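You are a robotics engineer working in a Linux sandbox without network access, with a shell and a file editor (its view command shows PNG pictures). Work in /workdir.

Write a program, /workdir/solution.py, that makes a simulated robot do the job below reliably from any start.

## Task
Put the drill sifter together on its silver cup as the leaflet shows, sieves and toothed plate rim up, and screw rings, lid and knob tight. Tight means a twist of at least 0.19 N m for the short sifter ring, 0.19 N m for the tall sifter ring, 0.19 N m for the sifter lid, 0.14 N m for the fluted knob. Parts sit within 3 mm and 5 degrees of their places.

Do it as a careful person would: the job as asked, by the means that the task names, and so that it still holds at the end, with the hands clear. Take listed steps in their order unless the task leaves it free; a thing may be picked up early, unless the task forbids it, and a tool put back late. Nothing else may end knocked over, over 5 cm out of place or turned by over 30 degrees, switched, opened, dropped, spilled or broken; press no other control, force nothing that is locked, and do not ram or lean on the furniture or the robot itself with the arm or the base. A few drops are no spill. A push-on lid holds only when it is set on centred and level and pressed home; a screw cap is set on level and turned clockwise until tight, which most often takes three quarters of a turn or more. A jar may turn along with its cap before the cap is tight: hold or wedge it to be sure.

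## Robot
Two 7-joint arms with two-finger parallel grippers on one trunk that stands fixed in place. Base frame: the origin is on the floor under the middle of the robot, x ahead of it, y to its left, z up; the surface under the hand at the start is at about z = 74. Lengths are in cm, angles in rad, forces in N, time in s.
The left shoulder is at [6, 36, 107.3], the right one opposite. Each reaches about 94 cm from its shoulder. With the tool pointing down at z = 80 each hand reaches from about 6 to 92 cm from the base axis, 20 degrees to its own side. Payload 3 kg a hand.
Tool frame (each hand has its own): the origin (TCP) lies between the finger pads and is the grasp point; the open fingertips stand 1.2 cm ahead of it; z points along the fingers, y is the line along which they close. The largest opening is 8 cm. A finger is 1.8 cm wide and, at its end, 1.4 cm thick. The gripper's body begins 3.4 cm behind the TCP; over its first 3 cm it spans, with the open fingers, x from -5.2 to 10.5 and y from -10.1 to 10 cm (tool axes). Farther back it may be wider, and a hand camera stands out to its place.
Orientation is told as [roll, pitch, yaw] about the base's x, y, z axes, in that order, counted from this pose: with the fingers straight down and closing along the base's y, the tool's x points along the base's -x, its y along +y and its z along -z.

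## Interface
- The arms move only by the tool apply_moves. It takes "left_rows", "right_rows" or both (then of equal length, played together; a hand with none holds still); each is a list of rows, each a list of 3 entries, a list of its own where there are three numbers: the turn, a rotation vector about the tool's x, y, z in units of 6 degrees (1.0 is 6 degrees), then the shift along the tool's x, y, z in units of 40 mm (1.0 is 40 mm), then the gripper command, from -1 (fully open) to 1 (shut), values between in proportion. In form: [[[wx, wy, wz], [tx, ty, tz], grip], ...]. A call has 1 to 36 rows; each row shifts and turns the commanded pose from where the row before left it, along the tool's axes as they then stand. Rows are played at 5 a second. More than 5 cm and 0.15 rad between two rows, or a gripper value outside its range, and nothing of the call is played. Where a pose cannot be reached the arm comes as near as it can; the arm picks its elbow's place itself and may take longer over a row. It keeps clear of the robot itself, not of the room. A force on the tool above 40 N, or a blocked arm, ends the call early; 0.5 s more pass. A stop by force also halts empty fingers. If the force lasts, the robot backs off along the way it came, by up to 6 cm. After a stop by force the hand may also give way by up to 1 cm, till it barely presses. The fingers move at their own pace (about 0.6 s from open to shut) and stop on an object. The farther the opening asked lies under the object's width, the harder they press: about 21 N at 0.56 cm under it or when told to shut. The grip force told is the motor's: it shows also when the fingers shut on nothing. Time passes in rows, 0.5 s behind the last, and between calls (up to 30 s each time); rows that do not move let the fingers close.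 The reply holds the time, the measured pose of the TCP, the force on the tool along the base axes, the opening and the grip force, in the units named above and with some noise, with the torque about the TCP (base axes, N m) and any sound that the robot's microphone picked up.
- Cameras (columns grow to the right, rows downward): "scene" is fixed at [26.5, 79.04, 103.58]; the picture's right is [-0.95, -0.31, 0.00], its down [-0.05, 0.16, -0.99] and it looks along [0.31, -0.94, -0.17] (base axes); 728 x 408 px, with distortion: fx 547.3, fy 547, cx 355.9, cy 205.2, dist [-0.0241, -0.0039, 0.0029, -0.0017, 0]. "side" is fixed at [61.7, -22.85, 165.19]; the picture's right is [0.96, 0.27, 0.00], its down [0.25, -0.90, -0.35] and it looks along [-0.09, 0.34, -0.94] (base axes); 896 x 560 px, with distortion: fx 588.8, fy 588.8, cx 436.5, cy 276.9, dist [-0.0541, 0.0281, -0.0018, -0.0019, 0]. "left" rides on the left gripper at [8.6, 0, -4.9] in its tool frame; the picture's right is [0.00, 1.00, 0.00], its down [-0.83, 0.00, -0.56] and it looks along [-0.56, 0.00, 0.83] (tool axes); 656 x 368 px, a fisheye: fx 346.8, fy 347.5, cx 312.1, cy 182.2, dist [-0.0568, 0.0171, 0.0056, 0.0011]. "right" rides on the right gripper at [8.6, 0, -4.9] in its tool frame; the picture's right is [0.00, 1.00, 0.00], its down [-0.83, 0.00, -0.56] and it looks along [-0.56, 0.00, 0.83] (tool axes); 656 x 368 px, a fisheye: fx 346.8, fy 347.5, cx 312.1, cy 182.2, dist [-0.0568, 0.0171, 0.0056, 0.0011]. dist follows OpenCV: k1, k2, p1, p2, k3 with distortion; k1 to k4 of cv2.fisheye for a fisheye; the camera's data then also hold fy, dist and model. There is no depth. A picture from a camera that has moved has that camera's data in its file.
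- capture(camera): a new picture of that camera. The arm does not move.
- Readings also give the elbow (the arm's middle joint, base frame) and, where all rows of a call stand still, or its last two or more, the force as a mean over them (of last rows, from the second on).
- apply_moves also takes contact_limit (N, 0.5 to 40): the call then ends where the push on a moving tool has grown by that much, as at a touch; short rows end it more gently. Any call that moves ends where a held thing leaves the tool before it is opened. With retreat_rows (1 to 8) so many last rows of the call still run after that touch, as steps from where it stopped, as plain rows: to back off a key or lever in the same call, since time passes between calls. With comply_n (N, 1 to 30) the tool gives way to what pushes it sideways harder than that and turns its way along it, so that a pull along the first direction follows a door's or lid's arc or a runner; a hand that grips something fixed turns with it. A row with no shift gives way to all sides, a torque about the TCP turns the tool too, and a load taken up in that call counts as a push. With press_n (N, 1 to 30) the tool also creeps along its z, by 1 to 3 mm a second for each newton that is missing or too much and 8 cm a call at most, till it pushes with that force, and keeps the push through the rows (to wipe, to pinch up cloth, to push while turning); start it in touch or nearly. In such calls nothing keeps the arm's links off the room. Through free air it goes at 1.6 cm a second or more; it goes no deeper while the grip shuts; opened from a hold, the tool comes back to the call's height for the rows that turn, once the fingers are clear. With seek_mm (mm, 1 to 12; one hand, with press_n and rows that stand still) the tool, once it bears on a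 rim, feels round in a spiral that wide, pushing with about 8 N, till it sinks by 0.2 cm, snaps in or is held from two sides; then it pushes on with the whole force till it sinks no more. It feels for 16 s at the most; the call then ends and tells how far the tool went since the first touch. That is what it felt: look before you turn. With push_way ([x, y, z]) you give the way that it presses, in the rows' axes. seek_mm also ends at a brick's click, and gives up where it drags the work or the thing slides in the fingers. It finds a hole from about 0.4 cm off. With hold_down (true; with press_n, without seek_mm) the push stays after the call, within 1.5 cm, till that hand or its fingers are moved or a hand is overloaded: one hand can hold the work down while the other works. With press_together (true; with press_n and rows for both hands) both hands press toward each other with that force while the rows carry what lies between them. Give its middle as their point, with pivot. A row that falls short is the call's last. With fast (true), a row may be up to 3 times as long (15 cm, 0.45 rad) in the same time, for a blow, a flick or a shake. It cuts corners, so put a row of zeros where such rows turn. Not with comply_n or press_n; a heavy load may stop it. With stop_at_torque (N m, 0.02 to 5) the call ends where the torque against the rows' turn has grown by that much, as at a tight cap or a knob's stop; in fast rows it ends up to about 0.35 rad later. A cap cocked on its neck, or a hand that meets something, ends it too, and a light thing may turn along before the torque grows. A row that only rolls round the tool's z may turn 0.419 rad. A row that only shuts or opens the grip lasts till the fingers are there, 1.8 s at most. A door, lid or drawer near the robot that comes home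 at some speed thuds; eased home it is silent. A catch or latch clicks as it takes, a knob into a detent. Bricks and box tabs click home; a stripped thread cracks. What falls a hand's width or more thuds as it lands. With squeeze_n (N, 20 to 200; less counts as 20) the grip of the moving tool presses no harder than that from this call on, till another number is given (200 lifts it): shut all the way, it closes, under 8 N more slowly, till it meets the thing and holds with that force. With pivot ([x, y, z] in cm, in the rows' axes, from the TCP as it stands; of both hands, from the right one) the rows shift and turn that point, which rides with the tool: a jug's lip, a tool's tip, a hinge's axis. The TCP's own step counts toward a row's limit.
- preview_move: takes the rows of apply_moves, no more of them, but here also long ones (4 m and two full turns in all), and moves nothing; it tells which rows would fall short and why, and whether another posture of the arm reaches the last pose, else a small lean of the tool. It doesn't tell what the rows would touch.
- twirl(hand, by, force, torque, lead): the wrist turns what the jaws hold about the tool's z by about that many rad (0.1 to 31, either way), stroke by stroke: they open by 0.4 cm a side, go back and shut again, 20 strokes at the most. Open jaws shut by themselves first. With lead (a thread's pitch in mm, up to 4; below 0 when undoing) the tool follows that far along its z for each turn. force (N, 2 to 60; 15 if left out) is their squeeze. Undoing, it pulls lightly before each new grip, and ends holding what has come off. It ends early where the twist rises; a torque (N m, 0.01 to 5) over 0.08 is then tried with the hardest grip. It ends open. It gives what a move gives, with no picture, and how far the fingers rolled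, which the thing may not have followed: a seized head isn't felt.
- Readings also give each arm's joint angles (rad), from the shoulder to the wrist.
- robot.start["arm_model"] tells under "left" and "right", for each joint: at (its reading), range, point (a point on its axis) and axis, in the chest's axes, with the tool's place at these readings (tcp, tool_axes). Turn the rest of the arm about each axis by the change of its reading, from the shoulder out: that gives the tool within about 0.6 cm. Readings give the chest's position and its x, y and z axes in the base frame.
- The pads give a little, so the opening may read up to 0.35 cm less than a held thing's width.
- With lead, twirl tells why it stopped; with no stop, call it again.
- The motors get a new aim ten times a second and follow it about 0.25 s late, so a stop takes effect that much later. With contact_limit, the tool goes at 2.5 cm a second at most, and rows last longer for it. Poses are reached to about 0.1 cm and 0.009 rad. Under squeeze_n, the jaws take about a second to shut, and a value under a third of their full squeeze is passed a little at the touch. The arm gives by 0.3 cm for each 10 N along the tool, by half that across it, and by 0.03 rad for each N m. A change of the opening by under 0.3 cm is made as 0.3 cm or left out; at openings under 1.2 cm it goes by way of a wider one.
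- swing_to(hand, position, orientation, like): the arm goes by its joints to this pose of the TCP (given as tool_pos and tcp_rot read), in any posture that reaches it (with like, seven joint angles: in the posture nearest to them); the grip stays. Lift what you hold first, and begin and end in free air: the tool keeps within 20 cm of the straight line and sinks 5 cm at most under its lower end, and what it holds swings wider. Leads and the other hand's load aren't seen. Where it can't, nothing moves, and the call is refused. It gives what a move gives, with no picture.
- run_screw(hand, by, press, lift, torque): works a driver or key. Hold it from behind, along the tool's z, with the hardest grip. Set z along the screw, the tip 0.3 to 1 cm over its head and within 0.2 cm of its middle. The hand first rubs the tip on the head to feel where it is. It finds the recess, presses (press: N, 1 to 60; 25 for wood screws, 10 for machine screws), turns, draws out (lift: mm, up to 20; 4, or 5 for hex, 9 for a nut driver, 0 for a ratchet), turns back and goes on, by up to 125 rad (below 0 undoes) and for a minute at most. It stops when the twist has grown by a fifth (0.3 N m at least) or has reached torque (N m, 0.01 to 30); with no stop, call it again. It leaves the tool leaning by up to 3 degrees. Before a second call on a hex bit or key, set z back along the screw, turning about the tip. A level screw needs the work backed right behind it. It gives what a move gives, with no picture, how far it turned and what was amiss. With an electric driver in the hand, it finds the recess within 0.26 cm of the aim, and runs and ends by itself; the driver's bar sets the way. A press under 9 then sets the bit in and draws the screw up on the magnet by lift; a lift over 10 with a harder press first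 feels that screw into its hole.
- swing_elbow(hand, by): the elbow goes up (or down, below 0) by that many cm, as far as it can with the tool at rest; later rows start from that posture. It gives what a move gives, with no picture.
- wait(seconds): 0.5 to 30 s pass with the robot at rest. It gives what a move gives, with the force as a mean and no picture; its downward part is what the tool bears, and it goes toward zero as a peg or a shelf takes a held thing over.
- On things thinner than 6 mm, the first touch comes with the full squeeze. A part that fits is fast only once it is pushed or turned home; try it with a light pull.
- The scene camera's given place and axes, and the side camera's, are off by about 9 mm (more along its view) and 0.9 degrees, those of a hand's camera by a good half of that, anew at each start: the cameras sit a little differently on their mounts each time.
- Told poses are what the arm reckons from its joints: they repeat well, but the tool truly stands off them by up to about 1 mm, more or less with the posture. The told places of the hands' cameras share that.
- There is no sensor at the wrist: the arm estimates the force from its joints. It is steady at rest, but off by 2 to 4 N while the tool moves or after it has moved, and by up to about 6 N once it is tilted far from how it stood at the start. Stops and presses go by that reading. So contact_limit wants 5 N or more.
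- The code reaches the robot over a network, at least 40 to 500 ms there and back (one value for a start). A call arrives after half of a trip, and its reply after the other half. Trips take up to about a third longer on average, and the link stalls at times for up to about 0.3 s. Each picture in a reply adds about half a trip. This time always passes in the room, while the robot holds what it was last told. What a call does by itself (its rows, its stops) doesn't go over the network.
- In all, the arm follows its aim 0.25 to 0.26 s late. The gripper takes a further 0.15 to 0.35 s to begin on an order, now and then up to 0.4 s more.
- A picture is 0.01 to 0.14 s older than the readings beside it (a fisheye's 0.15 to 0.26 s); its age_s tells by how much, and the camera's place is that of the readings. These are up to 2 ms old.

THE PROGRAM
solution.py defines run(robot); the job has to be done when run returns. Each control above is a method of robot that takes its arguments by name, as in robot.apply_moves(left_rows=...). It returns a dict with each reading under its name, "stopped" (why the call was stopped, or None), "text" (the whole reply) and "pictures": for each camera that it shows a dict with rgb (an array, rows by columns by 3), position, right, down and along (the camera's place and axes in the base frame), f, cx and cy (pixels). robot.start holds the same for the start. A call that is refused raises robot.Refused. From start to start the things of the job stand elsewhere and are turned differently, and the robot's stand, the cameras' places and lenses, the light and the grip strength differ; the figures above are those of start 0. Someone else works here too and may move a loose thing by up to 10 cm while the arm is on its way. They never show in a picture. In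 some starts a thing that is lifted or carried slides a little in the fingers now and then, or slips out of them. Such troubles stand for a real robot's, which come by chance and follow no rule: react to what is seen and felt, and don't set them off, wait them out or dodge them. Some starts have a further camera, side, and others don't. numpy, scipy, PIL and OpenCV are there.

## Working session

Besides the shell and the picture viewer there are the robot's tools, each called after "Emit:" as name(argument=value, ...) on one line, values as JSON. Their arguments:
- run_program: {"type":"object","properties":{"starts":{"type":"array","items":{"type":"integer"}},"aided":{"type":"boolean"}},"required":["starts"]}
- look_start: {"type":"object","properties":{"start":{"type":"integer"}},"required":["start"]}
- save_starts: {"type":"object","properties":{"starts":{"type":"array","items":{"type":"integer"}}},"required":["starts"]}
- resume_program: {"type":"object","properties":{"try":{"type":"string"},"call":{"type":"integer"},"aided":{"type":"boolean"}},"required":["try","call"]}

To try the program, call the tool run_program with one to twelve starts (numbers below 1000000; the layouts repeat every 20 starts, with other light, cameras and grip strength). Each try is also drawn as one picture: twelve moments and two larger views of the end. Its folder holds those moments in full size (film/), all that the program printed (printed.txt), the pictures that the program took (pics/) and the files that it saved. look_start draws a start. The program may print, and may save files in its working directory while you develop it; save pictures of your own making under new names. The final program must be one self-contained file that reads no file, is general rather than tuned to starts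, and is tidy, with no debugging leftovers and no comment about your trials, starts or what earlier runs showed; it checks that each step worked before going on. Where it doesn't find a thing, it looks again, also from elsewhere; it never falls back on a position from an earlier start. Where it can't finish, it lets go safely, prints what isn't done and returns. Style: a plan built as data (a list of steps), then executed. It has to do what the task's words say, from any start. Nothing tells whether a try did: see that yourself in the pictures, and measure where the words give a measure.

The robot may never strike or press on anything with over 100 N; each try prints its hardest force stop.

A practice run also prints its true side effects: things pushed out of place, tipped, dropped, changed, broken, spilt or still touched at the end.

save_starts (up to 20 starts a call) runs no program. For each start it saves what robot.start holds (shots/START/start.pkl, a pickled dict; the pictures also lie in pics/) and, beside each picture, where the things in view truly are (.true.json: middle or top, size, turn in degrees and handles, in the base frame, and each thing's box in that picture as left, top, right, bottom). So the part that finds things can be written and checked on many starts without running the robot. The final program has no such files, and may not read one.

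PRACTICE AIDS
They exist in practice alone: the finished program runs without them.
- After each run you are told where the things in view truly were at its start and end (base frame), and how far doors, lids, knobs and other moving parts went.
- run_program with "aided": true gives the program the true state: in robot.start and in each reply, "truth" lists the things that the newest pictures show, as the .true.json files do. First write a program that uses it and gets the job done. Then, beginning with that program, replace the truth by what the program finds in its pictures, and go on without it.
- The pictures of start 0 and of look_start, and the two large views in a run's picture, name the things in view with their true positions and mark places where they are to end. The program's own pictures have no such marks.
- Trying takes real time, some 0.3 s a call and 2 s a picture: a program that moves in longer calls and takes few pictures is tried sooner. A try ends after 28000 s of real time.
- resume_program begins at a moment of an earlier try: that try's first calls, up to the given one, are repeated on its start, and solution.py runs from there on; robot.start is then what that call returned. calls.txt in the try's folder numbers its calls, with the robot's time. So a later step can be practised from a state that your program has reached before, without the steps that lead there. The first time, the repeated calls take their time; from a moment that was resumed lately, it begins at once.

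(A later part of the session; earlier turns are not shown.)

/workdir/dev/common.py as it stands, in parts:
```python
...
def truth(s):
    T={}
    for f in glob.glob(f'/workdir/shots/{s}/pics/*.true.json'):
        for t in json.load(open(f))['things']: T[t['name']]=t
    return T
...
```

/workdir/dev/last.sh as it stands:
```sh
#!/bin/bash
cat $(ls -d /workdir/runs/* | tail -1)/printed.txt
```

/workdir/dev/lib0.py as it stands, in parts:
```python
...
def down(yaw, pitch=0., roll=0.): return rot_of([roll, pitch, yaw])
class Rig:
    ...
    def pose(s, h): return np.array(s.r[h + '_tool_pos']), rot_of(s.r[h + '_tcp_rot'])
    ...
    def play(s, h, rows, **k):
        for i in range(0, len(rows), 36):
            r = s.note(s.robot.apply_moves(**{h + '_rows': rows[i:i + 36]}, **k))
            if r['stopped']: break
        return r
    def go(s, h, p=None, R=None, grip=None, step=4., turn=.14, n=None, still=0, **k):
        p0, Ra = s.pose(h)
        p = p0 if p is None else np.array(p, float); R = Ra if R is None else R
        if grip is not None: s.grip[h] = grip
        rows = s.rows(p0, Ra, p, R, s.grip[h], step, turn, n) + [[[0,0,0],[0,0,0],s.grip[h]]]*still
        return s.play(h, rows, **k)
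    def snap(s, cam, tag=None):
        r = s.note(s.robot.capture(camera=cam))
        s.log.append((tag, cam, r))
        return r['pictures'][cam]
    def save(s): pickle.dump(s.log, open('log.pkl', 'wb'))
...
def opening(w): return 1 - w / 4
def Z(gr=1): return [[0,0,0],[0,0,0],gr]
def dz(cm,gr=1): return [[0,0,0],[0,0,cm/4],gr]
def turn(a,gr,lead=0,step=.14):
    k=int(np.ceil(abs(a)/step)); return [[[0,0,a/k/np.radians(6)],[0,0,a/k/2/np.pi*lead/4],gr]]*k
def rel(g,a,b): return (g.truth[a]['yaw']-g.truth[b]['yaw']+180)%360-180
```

Emit:
resume_program(try="006_start5", call=68, aided=true)

```text
start 5: the program ran to its end; ended at 154 s after 15 calls; force stops 0; side effects: sifter low is still touched; picture: runs/014_start5/film.png
truly, at the start (base frame, cm): sifter cup middle [53.9, 5.6, 76.0], turned 112.0 degrees; fine sieve middle [53.3, -3.4, 74.6], turned 117.0 degrees; coarse sieve middle [45.0, -16.4, 74.6], turned 63.0 degrees; toothed plate middle [58.4, 19.6, 74.6], turned -140.0 degrees; short sifter ring middle [39.5, -4.8, 75.5], turned 74.0 degrees; tall sifter ring middle [44.0, 17.9, 76.0], turned -143.0 degrees; sifter lid middle [52.5, -24.3, 75.4], turned 173.0 degrees; fluted knob middle [39.5, 2.7, 75.0], turned -51.0 degrees; leaflet middle [76.3, 8.0, 87.3], turned -88.0 degrees; teal t-shirt middle [52.6, -61.0, 76.4], its own corners (two of the hem, then the upper outer ends) [[51.9, -58.0, 74.1], [50.7, -60.2, 74.1], [54.9, -65.9, 74.1], [44.6, -59.4, 74.7]], the middle of its top edge [58.7, -60.9, 75.0], 23% lying open
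truly, at the end (base frame, cm): sifter cup middle [53.9, 5.6, 76.0], turned -140.0 degrees; fine sieve middle [53.9, 5.5, 78.2], turned -134.0 degrees; coarse sieve middle [45.0, -16.4, 74.6], turned 63.0 degrees; toothed plate middle [58.4, 19.6, 74.6], turned -140.0 degrees; short sifter ring middle [53.9, 5.6, 79.0], turned -179.0 degrees; tall sifter ring middle [44.0, 17.9, 76.0], turned -143.0 degrees; sifter lid middle [52.5, -24.3, 75.4], turned 173.0 degrees; fluted knob middle [39.5, 2.7, 75.0], turned -51.0 degrees; leaflet middle [76.3, 8.0, 87.3], turned -88.0 degrees
up [53.94, 5.55, 81.15] 1.995 [0.4, 0.2, -1.5] -0.23 6.58 -19.0 44.0 None
grip [53.92, 5.58, 81.15] 1.995 [0.4, -0.3, -1.7] -0.19 4.96 -19.0 44.0 None
press [53.95, 5.6, 81.15] 1.995 [-2.5, -3.1, 8.7] -0.19 4.96 -19.0 44.0 None
   turn [54.06, 5.65, 81.1] 1.546 [-1.8, -1.8, 8.9] -0.14 4.96 -23.0 23.0 None
   turn [54.03, 5.63, 81.1] 1.094 [0.2, -1.6, 6.3] -0.14 4.96 -24.0 -2.0 None
press [54.03, 5.64, 81.1] 1.094 [-3.9, -5.0, 17.3] -0.14 4.96 -24.0 -2.0 None
   turn [54.08, 5.76, 81.08] 0.651 [-1.8, -0.1, 14.6] -0.1 4.98 -29.0 -22.0 None
   turn [54.13, 5.71, 81.09] 0.199 [0.5, -1.0, 15.0] 0.05 4.98 -31.0 -45.0 None
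press [54.14, 5.71, 81.09] 0.197 [-4.3, -4.7, 24.1] 0.0 4.98 -32.0 -45.0 None
   turn [54.23, 5.69, 81.07] -0.246 [2.3, -3.7, 21.7] -0.01 4.98 -36.0 -66.0 None
   turn [54.27, 5.71, 81.07] -0.703 [1.2, -0.4, 21.1] 0.09 4.98 -39.0 -89.0 None
press [54.27, 5.71, 81.07] -0.707 [-1.4, -4.3, 27.7] 0.05 4.98 -39.0 -89.0 None
   turn [54.3, 5.65, 81.06] -1.147 [-0.9, -3.4, 27.5] 0.2 4.98 -39.0 -114.0 None
   turn [54.22, 5.78, 81.08] -1.593 [-1.0, -3.7, 30.0] 0.2 4.98 -39.0 -139.0 None
unpress [53.96, 5.6, 81.1] -1.604 [1.5, 0.2, 1.0] -0.16 4.98 -39.0 -140.0 None
```

```bash
cd /workdir; tail -1 runs/014_start5/calls.txt; cat > dev/e4.py <<'E'
def run(robot):
    g = Rig(robot); h='right'; cup='sifter cup'
    def s(tag,n=None,b=None):
        r=g.r; t=g.truth.get(n)
        print(tag,r['right_tool_pos'],r['right_tcp_rot'][2],r['right_wrist_force'],r['right_moment'][2],r['right_width'],*( (t['centre'][:2],t['foot_top_z'],'t',t['tilt'],'rel',rel(g,n,b) if b else '') if t else ()),'S' if r['stopped'] else '', [l for l in r['text'].split('\n') if 'sound' in l or 'reach' in l])
    g.play(h,[Z(-1)]); g.grip[h]=-1
    p,R=g.pose(h); g.go(h,p+[0,0,6],down(0))
    def bring(n,zg,top,yaw=0,w=7.6):
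        c=g.truth[n]['centre']; p,R=g.pose(h); zc=74+top+zg+1.5
        g.go(h,[p[0],p[1],zc+2],R,grip=opening(w))
        g.go(h,[c[0],c[1],zc+2],down(yaw)); g.go(h,[c[0],c[1],74+zg+1.5],down(yaw));g.go(h,[c[0],c[1],74+zg],down(yaw),still=1)
        g.go(h,grip=1); s('grip',n)
        g.go(h,[c[0],c[1],zc],down(yaw)); k=g.truth[cup]['centre']
        g.go(h,[k[0],k[1],zc],down(0),still=1); g.snap(h,n); 
        d=np.array(g.truth[cup]['centre'][:2])-g.truth[n]['centre'][:2]; p,R=g.pose(h)
        g.go(h,[p[0]+d[0],p[1]+d[1],zc-1.2],down(0),still=2); s('over',n); g.snap(h,n)
        p,R=g.pose(h)
        g.go(h,p-[0,0,2],R,step=.1,contact_limit=6); s('down',n)
    def screw(n,b,w,strokes,d=.5):
        op=opening(w+1)
        s('start',n,b)
        g.play(h,[Z(op)]+turn(-1.9,op,step=.4)+[Z(op)])
        for k in range(strokes):
            g.play(h,[Z(1)]); g.play(h,[dz(d/2)]*2+turn(3.14,1,step=.25)+[Z()]); s('  turn',n,b)
            g.play(h,[dz(-d/2)]*2+[Z(op)]+turn(-3.14,op,step=.4)+[dz(.08,op)])
    bring('coarse sieve',1.9,6.5,w=6); g.go(h,grip=opening(6)); s('open','coarse sieve')
    bring('tall sifter ring',3.0,7.2,yaw=0.6); screw('tall sifter ring','short sifter ring',5.6,7)
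    g.go(h,g.pose(h)[0]+[0,0,3],down(0),grip=-1)
    bring('toothed plate',1.9,9.9,w=6,yaw=.8); g.go(h,grip=opening(6)); s('open','toothed plate')
    bring('sifter lid',1.7,10.6); screw('sifter lid','tall sifter ring',5.6,7)
    g.go(h,g.pose(h)[0]+[0,0,3],down(0),grip=-1)
    bring('fluted knob',1.8,12.1,w=5); screw('fluted knob','sifter lid',2.8,9)
    g.snap(h,'end')
    g.save()
E
cat dev/lib0.py dev/e4.py > solution.py
```

```text
83 154.0 s apply_moves
```

Emit:
resume_program(try="014_start5", call=83, aided=true)

```text
start 5: the program ran to its end; ended at 443 s after 134 calls; force stops 0; side effects: none; picture: runs/015_start5/film.png
truly, at the start (base frame, cm): sifter cup middle [53.9, 5.6, 76.0], turned 112.0 degrees; fine sieve middle [53.3, -3.4, 74.6], turned 117.0 degrees; coarse sieve middle [45.0, -16.4, 74.6], turned 63.0 degrees; toothed plate middle [58.4, 19.6, 74.6], turned -140.0 degrees; short sifter ring middle [39.5, -4.8, 75.5], turned 74.0 degrees; tall sifter ring middle [44.0, 17.9, 76.0], turned -143.0 degrees; sifter lid middle [52.5, -24.3, 75.4], turned 173.0 degrees; fluted knob middle [39.5, 2.7, 75.0], turned -51.0 degrees; leaflet middle [76.3, 8.0, 87.3], turned -88.0 degrees; teal t-shirt middle [52.6, -61.0, 76.4], its own corners (two of the hem, then the upper outer ends) [[51.9, -58.0, 74.1], [50.7, -60.2, 74.1], [54.9, -65.9, 74.1], [44.6, -59.4, 74.7]], the middle of its top edge [58.7, -60.9, 75.0], 23% lying open
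truly, at the end (base frame, cm): sifter cup middle [53.7, 5.7, 76.0], turned 158.0 degrees; fine sieve middle [53.7, 5.7, 78.2], turned 166.0 degrees; coarse sieve middle [53.7, 5.7, 80.6], turned 3.0 degrees; toothed plate middle [53.7, 5.7, 84.0], turned -56.0 degrees; short sifter ring middle [53.7, 5.7, 79.0], turned 118.0 degrees; tall sifter ring middle [53.7, 5.7, 81.9], turned 135.0 degrees; sifter lid middle [53.7, 5.7, 84.6], turned -41.0 degrees; fluted knob middle [53.7, 5.7, 86.3], turned 128.0 degrees; leaflet middle [76.3, 8.0, 87.3], turned -88.0 degrees
el   []
grip [52.55, -24.26, 75.78] 0.002 [-0.7, 0.9, 0.0] -0.21 5.52 [52.5, -24.2] [74.0, 76.8] t 0 rel   []
over [53.81, 5.71, 86.56] 0.002 [-0.3, 0.8, -1.5] -0.06 5.52 [53.8, 5.7] [84.7, 87.6] t 0 rel   []
down [53.81, 5.74, 85.65] 0.002 [0.0, 0.3, -1.1] -0.15 5.5 [53.8, 5.7] [83.8, 86.6] t 0 rel  S []
start [53.81, 5.74, 85.65] 0.002 [0.0, 0.3, -1.1] -0.15 5.5 [53.8, 5.7] [83.8, 86.6] t 0 rel 163.0 S []
  turn [53.87, 5.72, 85.53] -1.241 [0.7, -0.5, 7.3] -0.1 5.54 [53.8, 5.7] [83.7, 86.5] t 0 rel -16.0  []
  turn [53.98, 5.67, 85.42] -1.241 [-0.5, -1.8, 6.2] -0.22 5.54 [53.9, 5.6] [83.6, 86.5] t 0 rel -180.0  []
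  turn [53.82, 5.8, 85.39] -1.243 [-2.3, 0.6, 7.1] -0.08 5.54 [53.7, 5.9] [83.5, 86.4] t 0 rel 7.0  []
  turn [54.01, 5.64, 85.31] -1.246 [1.6, -1.1, 7.4] -0.02 5.54 [54.0, 5.6] [83.4, 86.3] t 0 rel -159.0  []
  turn [53.82, 5.73, 85.21] -1.239 [-4.1, -2.1, 7.1] -0.1 5.54 [53.7, 5.8] [83.4, 86.2] t 0 rel 27.0  []
  turn [53.92, 5.79, 85.12] -1.239 [0.4, -1.2, 6.2] 0.01 5.54 [53.9, 5.6] [83.3, 86.1] t 0 rel -132.0  []
  turn [53.83, 5.76, 84.92] -1.244 [-2.0, -1.0, 3.7] -0.05 5.54 [53.7, 5.9] [83.2, 86.0] t 0 rel -175.0  []
grip [39.52, 2.7, 75.85] 0.005 [0.7, 0.4, -0.2] -0.12 2.71 [39.5, 2.7] [74.0, 76.0] t 0 rel   []
over [53.72, 5.8, 88.22] -0.002 [0.2, 0.3, -0.1] -0.06 2.71 [53.7, 5.8] [86.4, 88.4] t 0 rel   []
down [53.66, 5.8, 87.62] -0.002 [-1.2, 0.5, -0.8] -0.06 2.71 [53.7, 5.8] [85.8, 87.8] t 0 rel  S []
start [53.66, 5.8, 87.62] -0.002 [-1.2, 0.5, -0.8] -0.06 2.71 [53.7, 5.8] [85.8, 87.8] t 0 rel -44.0 S []
  turn [53.81, 5.86, 87.5] -1.239 [1.4, 0.3, 6.2] -0.26 2.71 [53.8, 5.8] [85.7, 87.7] t 0 rel 143.0  []
  turn [53.79, 5.72, 87.46] -1.237 [0.7, -2.9, 6.6] -0.14 2.71 [53.7, 5.8] [85.7, 87.7] t 0 rel -34.0  []
  turn [53.74, 5.8, 87.4] -1.241 [-1.0, 0.0, 7.0] -0.08 2.71 [53.7, 5.8] [85.6, 87.6] t 0 rel 146.0  []
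  turn [53.75, 5.82, 87.28] -1.241 [0.6, -0.3, 6.7] -0.01 2.71 [53.7, 5.8] [85.6, 87.6] t 0 rel -33.0  []
  turn [53.73, 5.88, 87.23] -1.241 [0.3, 1.7, 7.5] -0.01 2.71 [53.7, 5.9] [85.5, 87.5] t 0 rel 149.0  []
  turn [53.82, 5.91, 87.14] -1.239 [0.3, 1.9, 7.4] -0.22 2.71 [53.8, 5.9] [85.5, 87.5] t 0 rel -25.0  []
  turn [53.78, 5.75, 87.06] -1.238 [-2.2, -1.2, 7.3] -0.24 2.71 [53.7, 5.8] [85.4, 87.4] t 0 rel 156.0  []
  turn [53.72, 5.9, 86.96] -1.242 [0.6, 0.3, 5.3] -0.11 2.71 [53.7, 5.9] [85.4, 87.4] t 0 rel -21.0  []
  turn [53.91, 5.86, 86.93] -1.237 [2.5, 0.9, 6.1] -0.04 2.71 [53.9, 5.8] [85.3, 87.3] t 0 rel 169.0  []
```

```bash
cd /workdir; dev/last.sh | sed 's/, /,/g; s/ \[\]//' | head -24
```

```text
grip [45.02,-16.48,75.94] 0.007 [-0.1,0.5,0.9] -0.19 4.28 [45.0,-16.5] [74.0,75.2] t 0 rel  
over [53.95,5.62,82.75] 0.004 [-1.6,-0.8,-0.6] -0.2 4.28 [53.9,5.6] [80.8,82.0] t 0 rel  
down [53.94,5.63,81.99] 0.004 [-1.6,0.5,0.6] -0.07 4.28 [53.9,5.6] [80.0,81.2] t 0 rel  S
open [53.94,5.63,81.99] 0.004 [-1.6,0.6,0.3] -0.07 5.98 [53.9,5.6] [80.0,81.2] t 0 rel  
grip [44.01,17.89,77.01] 0.595 [-0.4,-0.4,-0.8] -0.19 5.56 [44.0,17.9] [74.0,78.1] t 0 rel  
over [53.91,5.63,84.53] -0.002 [-0.3,0.7,-1.2] -0.01 5.56 [53.9,5.6] [81.5,85.6] t 0 rel  
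down [53.92,5.61,83.42] -0.002 [0.3,-0.1,0.2] -0.05 5.56 [53.9,5.6] [80.4,84.5] t 0 rel  S
start [53.92,5.61,83.42] -0.002 [0.3,-0.1,0.2] -0.05 5.56 [53.9,5.6] [80.4,84.5] t 0 rel 2.0 S
  turn [54.03,5.67,83.31] -1.241 [-0.3,-1.9,6.6] -0.22 5.54 [54.0,5.6] [80.3,84.4] t 0 rel -163.0 
  turn [54.03,5.61,83.26] -1.239 [-0.3,-0.2,7.2] -0.19 5.52 [54.0,5.7] [80.2,84.3] t 0 rel 26.0 
  turn [54.04,5.7,83.13] -1.241 [-1.2,0.0,6.4] -0.13 5.5 [54.0,5.6] [80.1,84.2] t 0 rel -144.0 
  turn [53.98,5.66,83.08] -1.241 [-0.9,0.3,6.9] -0.17 5.47 [53.9,5.6] [80.0,84.1] t 0 rel 44.0 
  turn [54.0,5.63,82.98] -1.242 [-1.8,0.2,7.8] -0.09 5.47 [54.0,5.6] [79.9,84.1] t 0 rel -125.0 
  turn [54.0,5.6,82.9] -1.242 [0.4,-1.7,8.2] -0.11 5.47 [54.0,5.6] [79.8,84.0] t 0 rel 64.0 
  turn [54.01,5.64,82.79] -1.243 [-0.1,-0.6,4.5] -0.09 5.47 [53.9,5.7] [79.8,83.9] t 0 rel 16.0 
grip [58.35,19.58,75.89] 0.801 [-0.7,0.5,-2.1] -0.15 4.28 [58.3,19.6] [74.0,75.2] t 0 rel  
over [53.89,5.72,86.07] 0.002 [0.4,0.4,-0.7] -0.15 4.28 [53.8,5.7] [84.2,85.5] t 1 rel  
down [53.89,5.7,85.33] 0.0 [-1.3,0.1,0.0] -0.13 4.28 [53.8,5.7] [83.4,84.7] t 1 rel  S
open [53.89,5.7,85.33] 0.0 [-1.3,0.5,-0.7] -0.13 5.97 [53.8,5.7] [83.4,84.6] t 0 rel  
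grip [52.55,-24.26,75.78] 0.002 [-0.7,0.9,0.0] -0.21 5.52 [52.5,-24.2] [74.0,76.8] t 0 rel  
over [53.81,5.71,86.56] 0.002 [-0.3,0.8,-1.5] -0.06 5.52 [53.8,5.7] [84.7,87.6] t 0 rel  
down [53.81,5.74,85.65] 0.002 [0.0,0.3,-1.1] -0.15 5.5 [53.8,5.7] [83.8,86.6] t 0 rel  S
start [53.81,5.74,85.65] 0.002 [0.0,0.3,-1.1] -0.15 5.5 [53.8,5.7] [83.8,86.6] t 0 rel 163.0 S
  turn [53.87,5.72,85.53] -1.241 [0.7,-0.5,7.3] -0.1 5.54 [53.8,5.7] [83.7,86.5] t 0 rel -16.0 
```

```bash
cd /workdir; tail -1 runs/015_start5/calls.txt; cat > dev/e4.py <<'E'
def run(robot):
    g = Rig(robot); h='right'; cup='sifter cup'
    K,L,T,S='fluted knob','sifter lid','tall sifter ring','short sifter ring'
    def s(tag):
        r=g.r
        print(tag,r['right_tool_pos'],r['right_tcp_rot'][2],r['right_wrist_force'],r['right_moment'][2],r['right_width'],g.truth[K]['foot_top_z'][0],'rel',rel(g,K,L),rel(g,L,T),rel(g,T,S),rel(g,S,cup),g.truth[cup]['yaw'],g.truth[cup]['tilt'],r['stopped'] or '', *[l for l in r['text'].split('\n') if 'sound' in l or 'reach' in l])
    s('start')
    op=opening(3.8);d=.5
    for k in range(4):
        g.play(h,[Z(1)]); g.play(h,[dz(d/2)]*2+turn(3.14,1,step=.25)+[Z()]); s('  turn')
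        g.play(h,[dz(-d/2)]*2+[Z(op)]+turn(-3.14,op,step=.4)+[dz(.04,op)])
    g.play(h,[Z(1)])
    for d in (.5,.3,.3,.3):
        g.play(h,[dz(d/2)]*2+[Z()]); 
        for k in range(2):
            g.play(h,turn(.4,1,step=.08)); s('   knob')
    g.play(h,[dz(-.45)]*3+[Z()]); s('unpress')
    op=opening(4.0)
    g.play(h,[Z(op)]+turn(-3.2,op,step=.4)+[Z(op)]); s('back')
    g.play(h,[dz(.1,op)]*12,contact_limit=6); s('touch')
    for d in (.5,.4,.4,.35):
        g.play(h,[dz(d/2,op)]*2+[Z(op)]); 
        for k in range(2):
            g.play(h,turn(.4,op,step=.08)); s('   lid')
    g.play(h,[dz(-.55,op)]*3+[Z(op)]); s('unpress')
    g.play(h,[dz(-3,op)]+[Z(op)]); 
E
cat dev/lib0.py dev/e4.py > solution.py
```

```text
217 443.2 s capture
```

Emit:
resume_program(try="015_start5", call=217, aided=true)

```text
start 5: the program ran to its end; ended at 523 s after 42 calls; force stops 0; side effects: none; picture: runs/016_start5/film.png
truly, at the start (base frame, cm): sifter cup middle [53.9, 5.6, 76.0], turned 112.0 degrees; fine sieve middle [53.3, -3.4, 74.6], turned 117.0 degrees; coarse sieve middle [45.0, -16.4, 74.6], turned 63.0 degrees; toothed plate middle [58.4, 19.6, 74.6], turned -140.0 degrees; short sifter ring middle [39.5, -4.8, 75.5], turned 74.0 degrees; tall sifter ring middle [44.0, 17.9, 76.0], turned -143.0 degrees; sifter lid middle [52.5, -24.3, 75.4], turned 173.0 degrees; fluted knob middle [39.5, 2.7, 75.0], turned -51.0 degrees; leaflet middle [76.3, 8.0, 87.3], turned -88.0 degrees; teal t-shirt middle [52.6, -61.0, 76.4], its own corners (two of the hem, then the upper outer ends) [[51.9, -58.0, 74.1], [50.7, -60.2, 74.1], [54.9, -65.9, 74.1], [44.6, -59.4, 74.7]], the middle of its top edge [58.7, -60.9, 75.0], 23% lying open
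truly, at the end (base frame, cm): sifter cup middle [54.0, 6.2, 76.0], turned 49.0 degrees; fine sieve middle [54.0, 6.2, 78.2], turned 63.0 degrees; coarse sieve middle [54.0, 6.2, 80.6], turned -107.0 degrees; toothed plate middle [54.0, 6.2, 84.0], turned -176.0 degrees; short sifter ring middle [54.0, 6.2, 79.0], turned 9.0 degrees; tall sifter ring middle [54.0, 6.2, 81.9], turned 15.0 degrees; sifter lid middle [54.0, 6.2, 84.6], turned -177.0 degrees; fluted knob middle [54.0, 6.2, 86.1], turned 139.0 degrees; leaflet middle [76.3, 8.0, 87.3], turned -88.0 degrees
.13 2.71 85.2 rel -180.0 -175.0 16.0 -40.0 147.0 1 
  turn [53.87, 5.77, 86.69] -1.239 [1.9, -1.3, 6.3] -0.14 2.71 85.2 rel 13.0 -175.0 16.0 -40.0 135.0 0 
  turn [53.77, 5.83, 86.7] -1.234 [1.0, 0.6, 6.3] -0.12 2.71 85.2 rel -29.0 -177.0 17.0 -40.0 -1.0 0 
   knob [53.78, 5.86, 86.65] 1.506 [0.9, 0.5, 5.1] -0.22 2.71 85.2 rel -29.0 -177.0 16.0 -39.0 -24.0 0 
   knob [53.83, 5.9, 86.65] 1.105 [0.6, 0.0, 5.0] -0.13 2.71 85.2 rel -29.0 -177.0 16.0 -39.0 -47.0 0 
   knob [53.83, 5.95, 86.64] 0.703 [0.6, 1.1, 11.0] -0.04 2.71 85.1 rel -30.0 -177.0 16.0 -39.0 -69.0 0 
   knob [53.84, 5.94, 86.63] 0.311 [0.0, 0.3, 10.9] 0.05 2.71 85.2 rel -30.0 -178.0 16.0 -39.0 -90.0 0 
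   knob [53.91, 5.93, 86.55] -0.092 [1.2, -0.3, 14.6] 0.12 2.73 85.1 rel -32.0 -179.0 16.0 -40.0 -107.0 0 
   knob [53.91, 5.92, 86.52] -0.49 [-0.6, -2.3, 13.9] 0.04 2.75 85.1 rel -34.0 -180.0 16.0 -40.0 -126.0 0 
   knob [53.99, 5.91, 86.5] -0.885 [-0.5, 0.8, 21.3] -0.01 2.75 85.1 rel -43.0 176.0 15.0 -40.0 -134.0 0 
   knob [54.02, 5.95, 86.5] -1.284 [0.0, 0.4, 21.4] 0.0 2.75 85.1 rel -44.0 175.0 13.0 -39.0 -154.0 0 
unpress [53.69, 5.8, 86.68] -1.298 [0.0, -1.4, -1.0] -0.26 2.75 85.3 rel -44.0 175.0 14.0 -40.0 -155.0 0 
back [53.69, 5.84, 86.67] 1.901 [-0.5, -1.3, -0.4] -0.25 4.04 85.2 rel -44.0 175.0 14.0 -40.0 -155.0 0 
touch [53.72, 5.85, 86.43] 1.901 [-0.5, -1.7, 0.5] -0.21 4.04 85.2 rel -44.0 175.0 14.0 -40.0 -155.0 0 stopped in row 7 (right hand): the force on the tool changed by as much as was asked; the commanded pose now lies on the row's line, as far along as the tool got
   lid [53.85, 5.88, 86.41] 1.506 [3.1, 0.3, 5.6] 0.13 4.04 85.1 rel -43.0 174.0 13.0 -39.0 -168.0 0 
   lid [53.77, 5.84, 86.41] 1.11 [-1.8, -0.8, 7.2] 0.03 4.05 85.1 rel -44.0 175.0 13.0 -40.0 173.0 0 
   lid [53.86, 5.95, 86.41] 0.708 [-0.9, -1.2, 14.6] 0.06 4.05 85.1 rel -44.0 175.0 12.0 -39.0 150.0 0 
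   lid [53.85, 5.94, 86.41] 0.309 [0.7, -0.6, 15.9] -0.03 4.05 85.1 rel -44.0 174.0 13.0 -40.0 128.0 0 
   lid [53.99, 5.99, 86.4] -0.089 [-0.3, -1.2, 22.7] 0.03 4.05 85.1 rel -43.0 174.0 12.0 -39.0 105.0 0 
   lid [53.99, 5.97, 86.4] -0.485 [-0.9, -1.6, 22.7] 0.08 4.05 85.1 rel -44.0 174.0 12.0 -39.0 83.0 0 
   lid [54.0, 5.96, 86.38] -0.885 [-1.7, -3.3, 29.7] -0.02 4.05 85.1 rel -44.0 169.0 7.0 -40.0 71.0 0 
   lid [54.01, 5.97, 86.38] -1.288 [-0.5, -1.2, 31.3] 0.08 4.05 85.1 rel -44.0 168.0 6.0 -39.0 49.0 0 
unpress [53.71, 5.83, 86.45] -1.295 [-0.1, 0.4, 0.1] -0.08 4.05 85.1 rel -44.0 168.0 6.0 -40.0 49.0 0
```

```bash
cd /workdir; dev/last.sh | sed 's/, /,/g' | head -4
```

```text
start [53.73,5.83,86.9] 1.901 [-0.2,-0.6,-1.6] -0.16 3.81 85.3 rel 169.0 -176.0 17.0 -40.0 158.0 0 
  turn [53.76,5.8,86.83] -1.239 [-2.4,-2.3,6.8] -0.16 2.71 85.3 rel -6.0 -175.0 17.0 -40.0 152.0 0 
  turn [53.82,5.99,86.8] -1.237 [1.0,2.6,5.8] -0.13 2.71 85.2 rel -180.0 -175.0 16.0 -40.0 147.0 1 
  turn [53.87,5.77,86.69] -1.239 [1.9,-1.3,6.3] -0.14 2.71 85.2 rel 13.0 -175.0 16.0 -40.0 135.0 0 
```

```bash
cd /workdir; cat > dev/e5.py <<'E'
def run(robot):
    g = Rig(robot); h='right'; cup='sifter cup'
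    K,L,T,S,F='fluted knob','sifter lid','tall sifter ring','short sifter ring','fine sieve'
    g.go('left',[35,48,108],down(0))
    def s(tag,n,b):
        r=g.r; t=g.truth[n]; u=g.truth[b]
        print(tag,r['right_tool_pos'],r['right_wrist_force'],t['centre'][:2],t['foot_top_z'][0],'t',t['tilt'],'base',u['centre'][:2],u['tilt'],'rel',rel(g,n,b),'S' if r['stopped'] else '', *[l for l in r['text'].split('\n') if 'sound' in l or 'reach' in l])
    def pick(n,zg,w):
        c=g.truth[n]['centre']; 
        g.go(h,[c[0],c[1],84],down(0),grip=opening(w)); g.go(h,[c[0],c[1],74+zg+1.5],down(0));g.go(h,[c[0],c[1],74+zg],down(0),still=1)
        g.go(h,grip=1); g.go(h,[c[0],c[1],82],down(0)); return c
    def put(c,zg):
        g.go(h,[c[0],c[1],82],down(0)); g.go(h,[c[0],c[1],74+zg+.05],down(0),step=2); g.go(h,grip=-.9); g.go(h,[c[0],c[1],84],down(0))
    def test(n,b,zg,w,top,offs,screw):
        c=pick(n,zg,w)
        for o in offs:
            k=np.array(g.truth[b]['centre'][:2])
            g.go(h,[k[0]+o,k[1],74+top+zg+.4],down(0),still=1)
            p,R=g.pose(h); d=k+[o,0]-p[:2]
            g.play(h,[[[0,0,0],[-d[0]/4,d[1]/4,0],1],Z()]); s(f'{o} over',n,b)
            g.play(h,[dz(.15)]*12,contact_limit=6); s('   down',n,b)
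            g.play(h,[dz(.25)]*2+[Z()]); s('   press',n,b)
            if screw:
                g.play(h,turn(1.2,1,step=.25)+[Z()]); s('   turn',n,b)
                g.play(h,turn(-1.6,1,step=.25)); g.play(h,turn(.4,1,step=.25)[:0]+[dz(-.25)]*2); 
            g.play(h,[dz(-.5)]*3+[Z()]); s('   up',n,b)
        put(c,zg)
    test(F,cup,1.9,6,4.1,(.1,.2,.3),False)
    test(K,L,1.8,5,2.8,(.1,.2,.3),True)
    test(S,cup,2.2,7.6,4.1,(.15,.3),True)
    c=pick(cup,2.6,7.8); put([c[0]-3,c[1]-13],2.6)
E
cat dev/lib0.py dev/e5.py > solution.py
```

```text
(no output)
```

Emit:
run_program(starts=[5], aided=true)

```text
start 5: the program ran to its end; ended at 131 s after 92 calls; force stops 0; side effects: none; picture: runs/017_start5/film.png
truly, at the start (base frame, cm): sifter cup middle [53.9, 5.6, 76.0], turned 112.0 degrees; fine sieve middle [53.3, -3.4, 74.6], turned 117.0 degrees; coarse sieve middle [45.0, -16.4, 74.6], turned 63.0 degrees; toothed plate middle [58.4, 19.6, 74.6], turned -140.0 degrees; short sifter ring middle [39.5, -4.8, 75.5], turned 74.0 degrees; tall sifter ring middle [44.0, 17.9, 76.0], turned -143.0 degrees; sifter lid middle [52.5, -24.3, 75.4], turned 173.0 degrees; fluted knob middle [39.5, 2.7, 75.0], turned -51.0 degrees; leaflet middle [76.3, 8.0, 87.3], turned -88.0 degrees; teal t-shirt middle [52.6, -61.0, 76.4], its own corners (two of the hem, then the upper outer ends) [[51.9, -58.0, 74.1], [50.7, -60.2, 74.1], [54.9, -65.9, 74.1], [44.6, -59.4, 74.7]], the middle of its top edge [58.7, -60.9, 75.0], 23% lying open
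truly, at the end (base frame, cm): sifter cup middle [52.0, -6.5, 76.6], turned 124.0 degrees; fine sieve middle [54.0, -2.2, 74.6], turned 118.0 degrees; coarse sieve middle [45.0, -16.4, 74.6], turned 63.0 degrees; toothed plate middle [58.4, 19.6, 74.6], turned -140.0 degrees; short sifter ring middle [39.6, -5.5, 75.5], turned 79.0 degrees; tall sifter ring middle [44.0, 17.9, 76.0], turned -143.0 degrees; sifter lid middle [52.7, -24.3, 75.4], turned 168.0 degrees; fluted knob middle [39.6, 2.8, 75.0], turned -49.0 degrees; leaflet middle [76.3, 8.0, 87.3], turned -88.0 degrees
.2, -1.0] [52.6, -24.2] 77.1 t 0 base [52.5, -24.3] 0 rel 136.0 
   down [52.59, -24.26, 78.28] [0.1, 0.6, 0.5] [52.6, -24.2] 76.5 t 0 base [52.6, -24.2] 0 rel 137.0 S
   press [52.6, -24.24, 78.27] [-4.2, -1.0, 11.8] [52.6, -24.2] 76.5 t 0 base [52.6, -24.2] 0 rel 137.0 
   turn [52.8, -24.16, 78.24] [0.2, 1.0, 11.4] [52.8, -24.3] 76.5 t 0 base [52.8, -24.2] 0 rel 74.0 
   up [52.62, -24.29, 79.71] [-0.1, -0.3, -2.0] [52.7, -24.2] 77.9 t 0 base [52.7, -24.2] 0 rel 165.0 
0.2 over [52.9, -24.27, 79.1] [-0.8, -1.0, -1.9] [53.0, -24.2] 77.3 t 0 base [52.7, -24.2] 0 rel 142.0 
   down [52.91, -24.22, 78.56] [-1.0, -0.5, -0.8] [53.0, -24.2] 76.8 t 0 base [52.7, -24.2] 0 rel 142.0 S
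   press [52.95, -24.22, 78.56] [-4.3, -1.6, 11.1] [53.0, -24.2] 76.8 t 1 base [52.7, -24.2] 0 rel 142.0 
   turn [53.08, -24.34, 78.54] [-1.5, -3.6, 10.4] [53.1, -24.4] 76.7 t 2 base [52.7, -24.1] 0 rel 74.0 
   up [52.94, -24.21, 80.0] [0.8, 1.4, -1.8] [53.0, -24.2] 78.2 t 2 base [52.8, -24.3] 0 rel 165.0 
0.3 over [53.1, -24.29, 79.1] [-0.4, 1.3, -2.2] [53.1, -24.3] 77.3 t 2 base [52.8, -24.3] 0 rel 142.0 
   down [53.12, -24.33, 78.55] [0.2, -0.3, -1.2] [53.2, -24.3] 76.7 t 2 base [52.8, -24.3] 0 rel 142.0 S
   press [53.13, -24.32, 78.55] [-1.2, -0.5, 9.6] [53.2, -24.3] 76.7 t 2 base [52.8, -24.3] 0 rel 142.0 
   turn [53.19, -24.38, 78.55] [-0.5, -1.7, 10.9] [53.2, -24.4] 76.7 t 2 base [52.9, -24.0] 0 rel 74.0 
   up [53.03, -24.38, 80.03] [0.3, -0.2, -1.2] [53.1, -24.3] 78.2 t 2 base [52.7, -24.3] 0 rel 165.0 
0.15 over [54.36, 5.59, 80.68] [-0.1, -1.4, -1.9] [54.4, 5.6] 78.5 t 0 base [54.2, 5.6] 0 rel -38.0 
   down [54.44, 5.64, 80.13] [-0.1, -0.7, -0.5] [54.5, 5.7] 78.0 t 1 base [54.5, 5.6] 1 rel -34.0 S
   press [54.44, 5.69, 80.09] [-3.1, -2.2, 8.5] [54.5, 5.7] 78.0 t 0 base [54.5, 5.7] 0 rel -34.0 
   turn [54.45, 5.75, 80.04] [1.5, 2.1, 5.8] [54.5, 5.6] 78.0 t 0 base [54.5, 5.6] 0 rel -102.0 
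   up [54.35, 5.63, 81.57] [-0.1, -0.6, -2.2] [54.4, 5.7] 79.5 t 0 base [54.5, 5.7] 0 rel -22.0 
0.3 over [54.76, 5.74, 80.72] [-0.3, 0.1, -1.7] [54.9, 5.7] 78.7 t 0 base [54.5, 5.7] 0 rel -45.0 
   down [54.77, 5.75, 80.15] [-0.3, 0.8, -1.1] [54.9, 5.8] 78.0 t 1 base [54.5, 5.7] 0 rel -45.0 S
   press [54.84, 5.78, 80.09] [-2.1, -0.8, 6.4] [54.9, 5.8] 77.9 t 2 base [54.5, 5.7] 0 rel -45.0 
   turn [54.99, 5.66, 80.2] [1.9, -2.0, 8.4] [55.0, 5.5] 78.1 t 1 base [54.4, 5.8] 0 rel -114.0 
   up [54.76, 5.7, 81.68] [-1.3, -0.4, -1.4] [54.9, 5.8] 79.5 t 2 base [54.4, 5.7] 0 rel -23.0
```

```bash
cd /workdir; dev/last.sh | sed 's/, /,/g' | head -16
```

```text
0.1 over [54.07,5.58,80.44] [-0.2,-0.8,0.1] [54.0,5.6] 78.6 t 0 base [53.9,5.6] 0 rel 5.0 
   down [54.08,5.64,79.48] [-0.6,-0.2,0.5] [54.0,5.6] 77.6 t 0 base [54.0,5.6] 0 rel 5.0 S
   press [54.09,5.68,79.47] [-2.7,-2.4,10.4] [54.0,5.7] 77.6 t 0 base [54.0,5.6] 0 rel 5.0 
   up [54.02,5.57,80.46] [-0.1,-1.8,-1.1] [53.9,5.6] 78.6 t 0 base [54.0,5.6] 0 rel 5.0 
0.2 over [54.19,5.62,80.42] [-0.1,-2.0,-0.4] [54.1,5.6] 78.6 t 0 base [54.0,5.6] 0 rel 5.0 
   down [54.22,5.63,79.66] [-0.3,-0.4,1.4] [54.2,5.6] 77.5 t 6 base [54.2,5.7] 0 rel 6.0 S
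   press [54.24,5.67,79.65] [-3.7,-3.1,11.1] [54.2,5.7] 77.5 t 6 base [54.2,5.7] 0 rel 6.0 
   up [54.21,5.57,80.61] [0.4,0.6,-2.6] [54.2,5.6] 78.5 t 5 base [54.2,5.6] 0 rel 6.0 
0.3 over [54.52,5.57,80.4] [0.0,0.2,0.5] [54.5,5.6] 78.3 t 5 base [54.2,5.6] 0 rel 6.0 
   down [54.52,5.56,79.85] [-0.8,0.3,0.9] [54.5,5.6] 77.7 t 6 base [54.2,5.6] 0 rel 6.0 S
   press [54.55,5.63,79.83] [-3.1,-1.4,8.5] [54.5,5.6] 77.6 t 7 base [54.2,5.6] 0 rel 6.0 
   up [54.55,5.63,80.85] [0.3,0.0,-1.4] [54.5,5.6] 78.7 t 7 base [54.2,5.6] 0 rel 6.0 
0.1 over [52.58,-24.26,78.92] [-0.1,1.2,-1.0] [52.6,-24.2] 77.1 t 0 base [52.5,-24.3] 0 rel 136.0 
   down [52.59,-24.26,78.28] [0.1,0.6,0.5] [52.6,-24.2] 76.5 t 0 base [52.6,-24.2] 0 rel 137.0 S
   press [52.6,-24.24,78.27] [-4.2,-1.0,11.8] [52.6,-24.2] 76.5 t 0 base [52.6,-24.2] 0 rel 137.0 
   turn [52.8,-24.16,78.24] [0.2,1.0,11.4] [52.8,-24.3] 76.5 t 0 base [52.8,-24.2] 0 rel 74.0 
```

```bash
cd /workdir; ls; ls dev runs view; cat dev/lib0.py; cat dev/common.py; cat dev/last.sh
```

```text
dev
pics
runs
shots
solution.py
start0
view
dev:
common.py
e1.py
e2.py
e3.py
e4.py
e5.py
last.sh
lib0.py

runs:
002_start0
003_start5
004_start5
005_start5
006_start5
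007_start5
008_start5
009_start5
010_start5
011_start5
012_start5
013_start5
014_start5
015_start5
016_start5
017_start5

view:
a.png
b.png
import numpy as np, cv2, pickle, time
from scipy.spatial.transform import Rotation as Rot
R0 = np.diag([-1., 1., -1.])
def rot_of(rpy): return Rot.from_euler('xyz', rpy).as_matrix() @ R0
def rpy_of(R): return Rot.from_matrix(R @ R0).as_euler('xyz')
def down(yaw, pitch=0., roll=0.): return rot_of([roll, pitch, yaw])
class Rig:
    def __init__(s, robot):
        s.robot = robot; s.r = robot.start; s.grip = {'left': -1., 'right': -1.}; s.log=[]; s.truth={}
        s.note(robot.start)
    def note(s, r):
        s.r = {**s.r, **r}
        for t in (r.get('truth') or []): s.truth[t['name']] = t
        return r
    def pose(s, h): return np.array(s.r[h + '_tool_pos']), rot_of(s.r[h + '_tcp_rot'])
    def rows(s, p0, Ra, p1, Rb, grip, step=4., turn=.14, n=None):
        w = Rot.from_matrix(Ra.T @ Rb).as_rotvec()
        n = n or max(1, int(np.ceil(max(np.linalg.norm(p1 - p0) / step, np.linalg.norm(w) / turn))))
        out = []; R = Ra
        for i in range(n):
            out.append([(w / n / np.radians(6)).tolist(), (R.T @ (p1 - p0) / n / 4).tolist(), float(grip)])
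            R = R @ Rot.from_rotvec(w / n).as_matrix()
        return out
    def play(s, h, rows, **k):
        for i in range(0, len(rows), 36):
            r = s.note(s.robot.apply_moves(**{h + '_rows': rows[i:i + 36]}, **k))
            if r['stopped']: break
        return r
    def go(s, h, p=None, R=None, grip=None, step=4., turn=.14, n=None, still=0, **k):
        p0, Ra = s.pose(h)
        p = p0 if p is None else np.array(p, float); R = Ra if R is None else R
        if grip is not None: s.grip[h] = grip
        rows = s.rows(p0, Ra, p, R, s.grip[h], step, turn, n) + [[[0,0,0],[0,0,0],s.grip[h]]]*still
        return s.play(h, rows, **k)
    def snap(s, cam, tag=None):
        r = s.note(s.robot.capture(camera=cam))
        s.log.append((tag, cam, r))
        return r['pictures'][cam]
    def save(s): pickle.dump(s.log, open('log.pkl', 'wb'))
def show(g, h, tag, *names):
    r = g.r
    print(f"{tag:10s} t={r['time']} p={r[h+'_tool_pos']} r={r[h+'_tcp_rot']} F={r[h+'_wrist_force']} M={r[h+'_moment']} w={r[h+'_width']} gf={r[h+'_grasp_force']}",
          *[f"| {n[:6]} {g.truth[n]['centre']} y{g.truth[n]['yaw']} t{g.truth[n]['tilt']} {g.truth[n]['foot_top_z']}" for n in names])
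def extra(r):
    keys=('time','left_','right_','chest','left joints','right joints')
    print('   >>', [l for l in r['text'].split('\n') if not l.startswith(keys)], r['stopped'])
def opening(w): return 1 - w / 4
def Z(gr=1): return [[0,0,0],[0,0,0],gr]
def dz(cm,gr=1): return [[0,0,0],[0,0,cm/4],gr]
def turn(a,gr,lead=0,step=.14):
    k=int(np.ceil(abs(a)/step)); return [[[0,0,a/k/np.radians(6)],[0,0,a/k/2/np.pi*lead/4],gr]]*k
def rel(g,a,b): return (g.truth[a]['yaw']-g.truth[b]['yaw']+180)%360-180
import json,glob,pickle,numpy as np,cv2
def truth(s):
    T={}
    for f in glob.glob(f'/workdir/shots/{s}/pics/*.true.json'):
        for t in json.load(open(f))['things']: T[t['name']]=t
    return T
def start(s): return pickle.load(open(f'/workdir/shots/{s}/start.pkl','rb'))
#!/bin/bash
cat $(ls -d /workdir/runs/* | tail -1)/printed.txt
```

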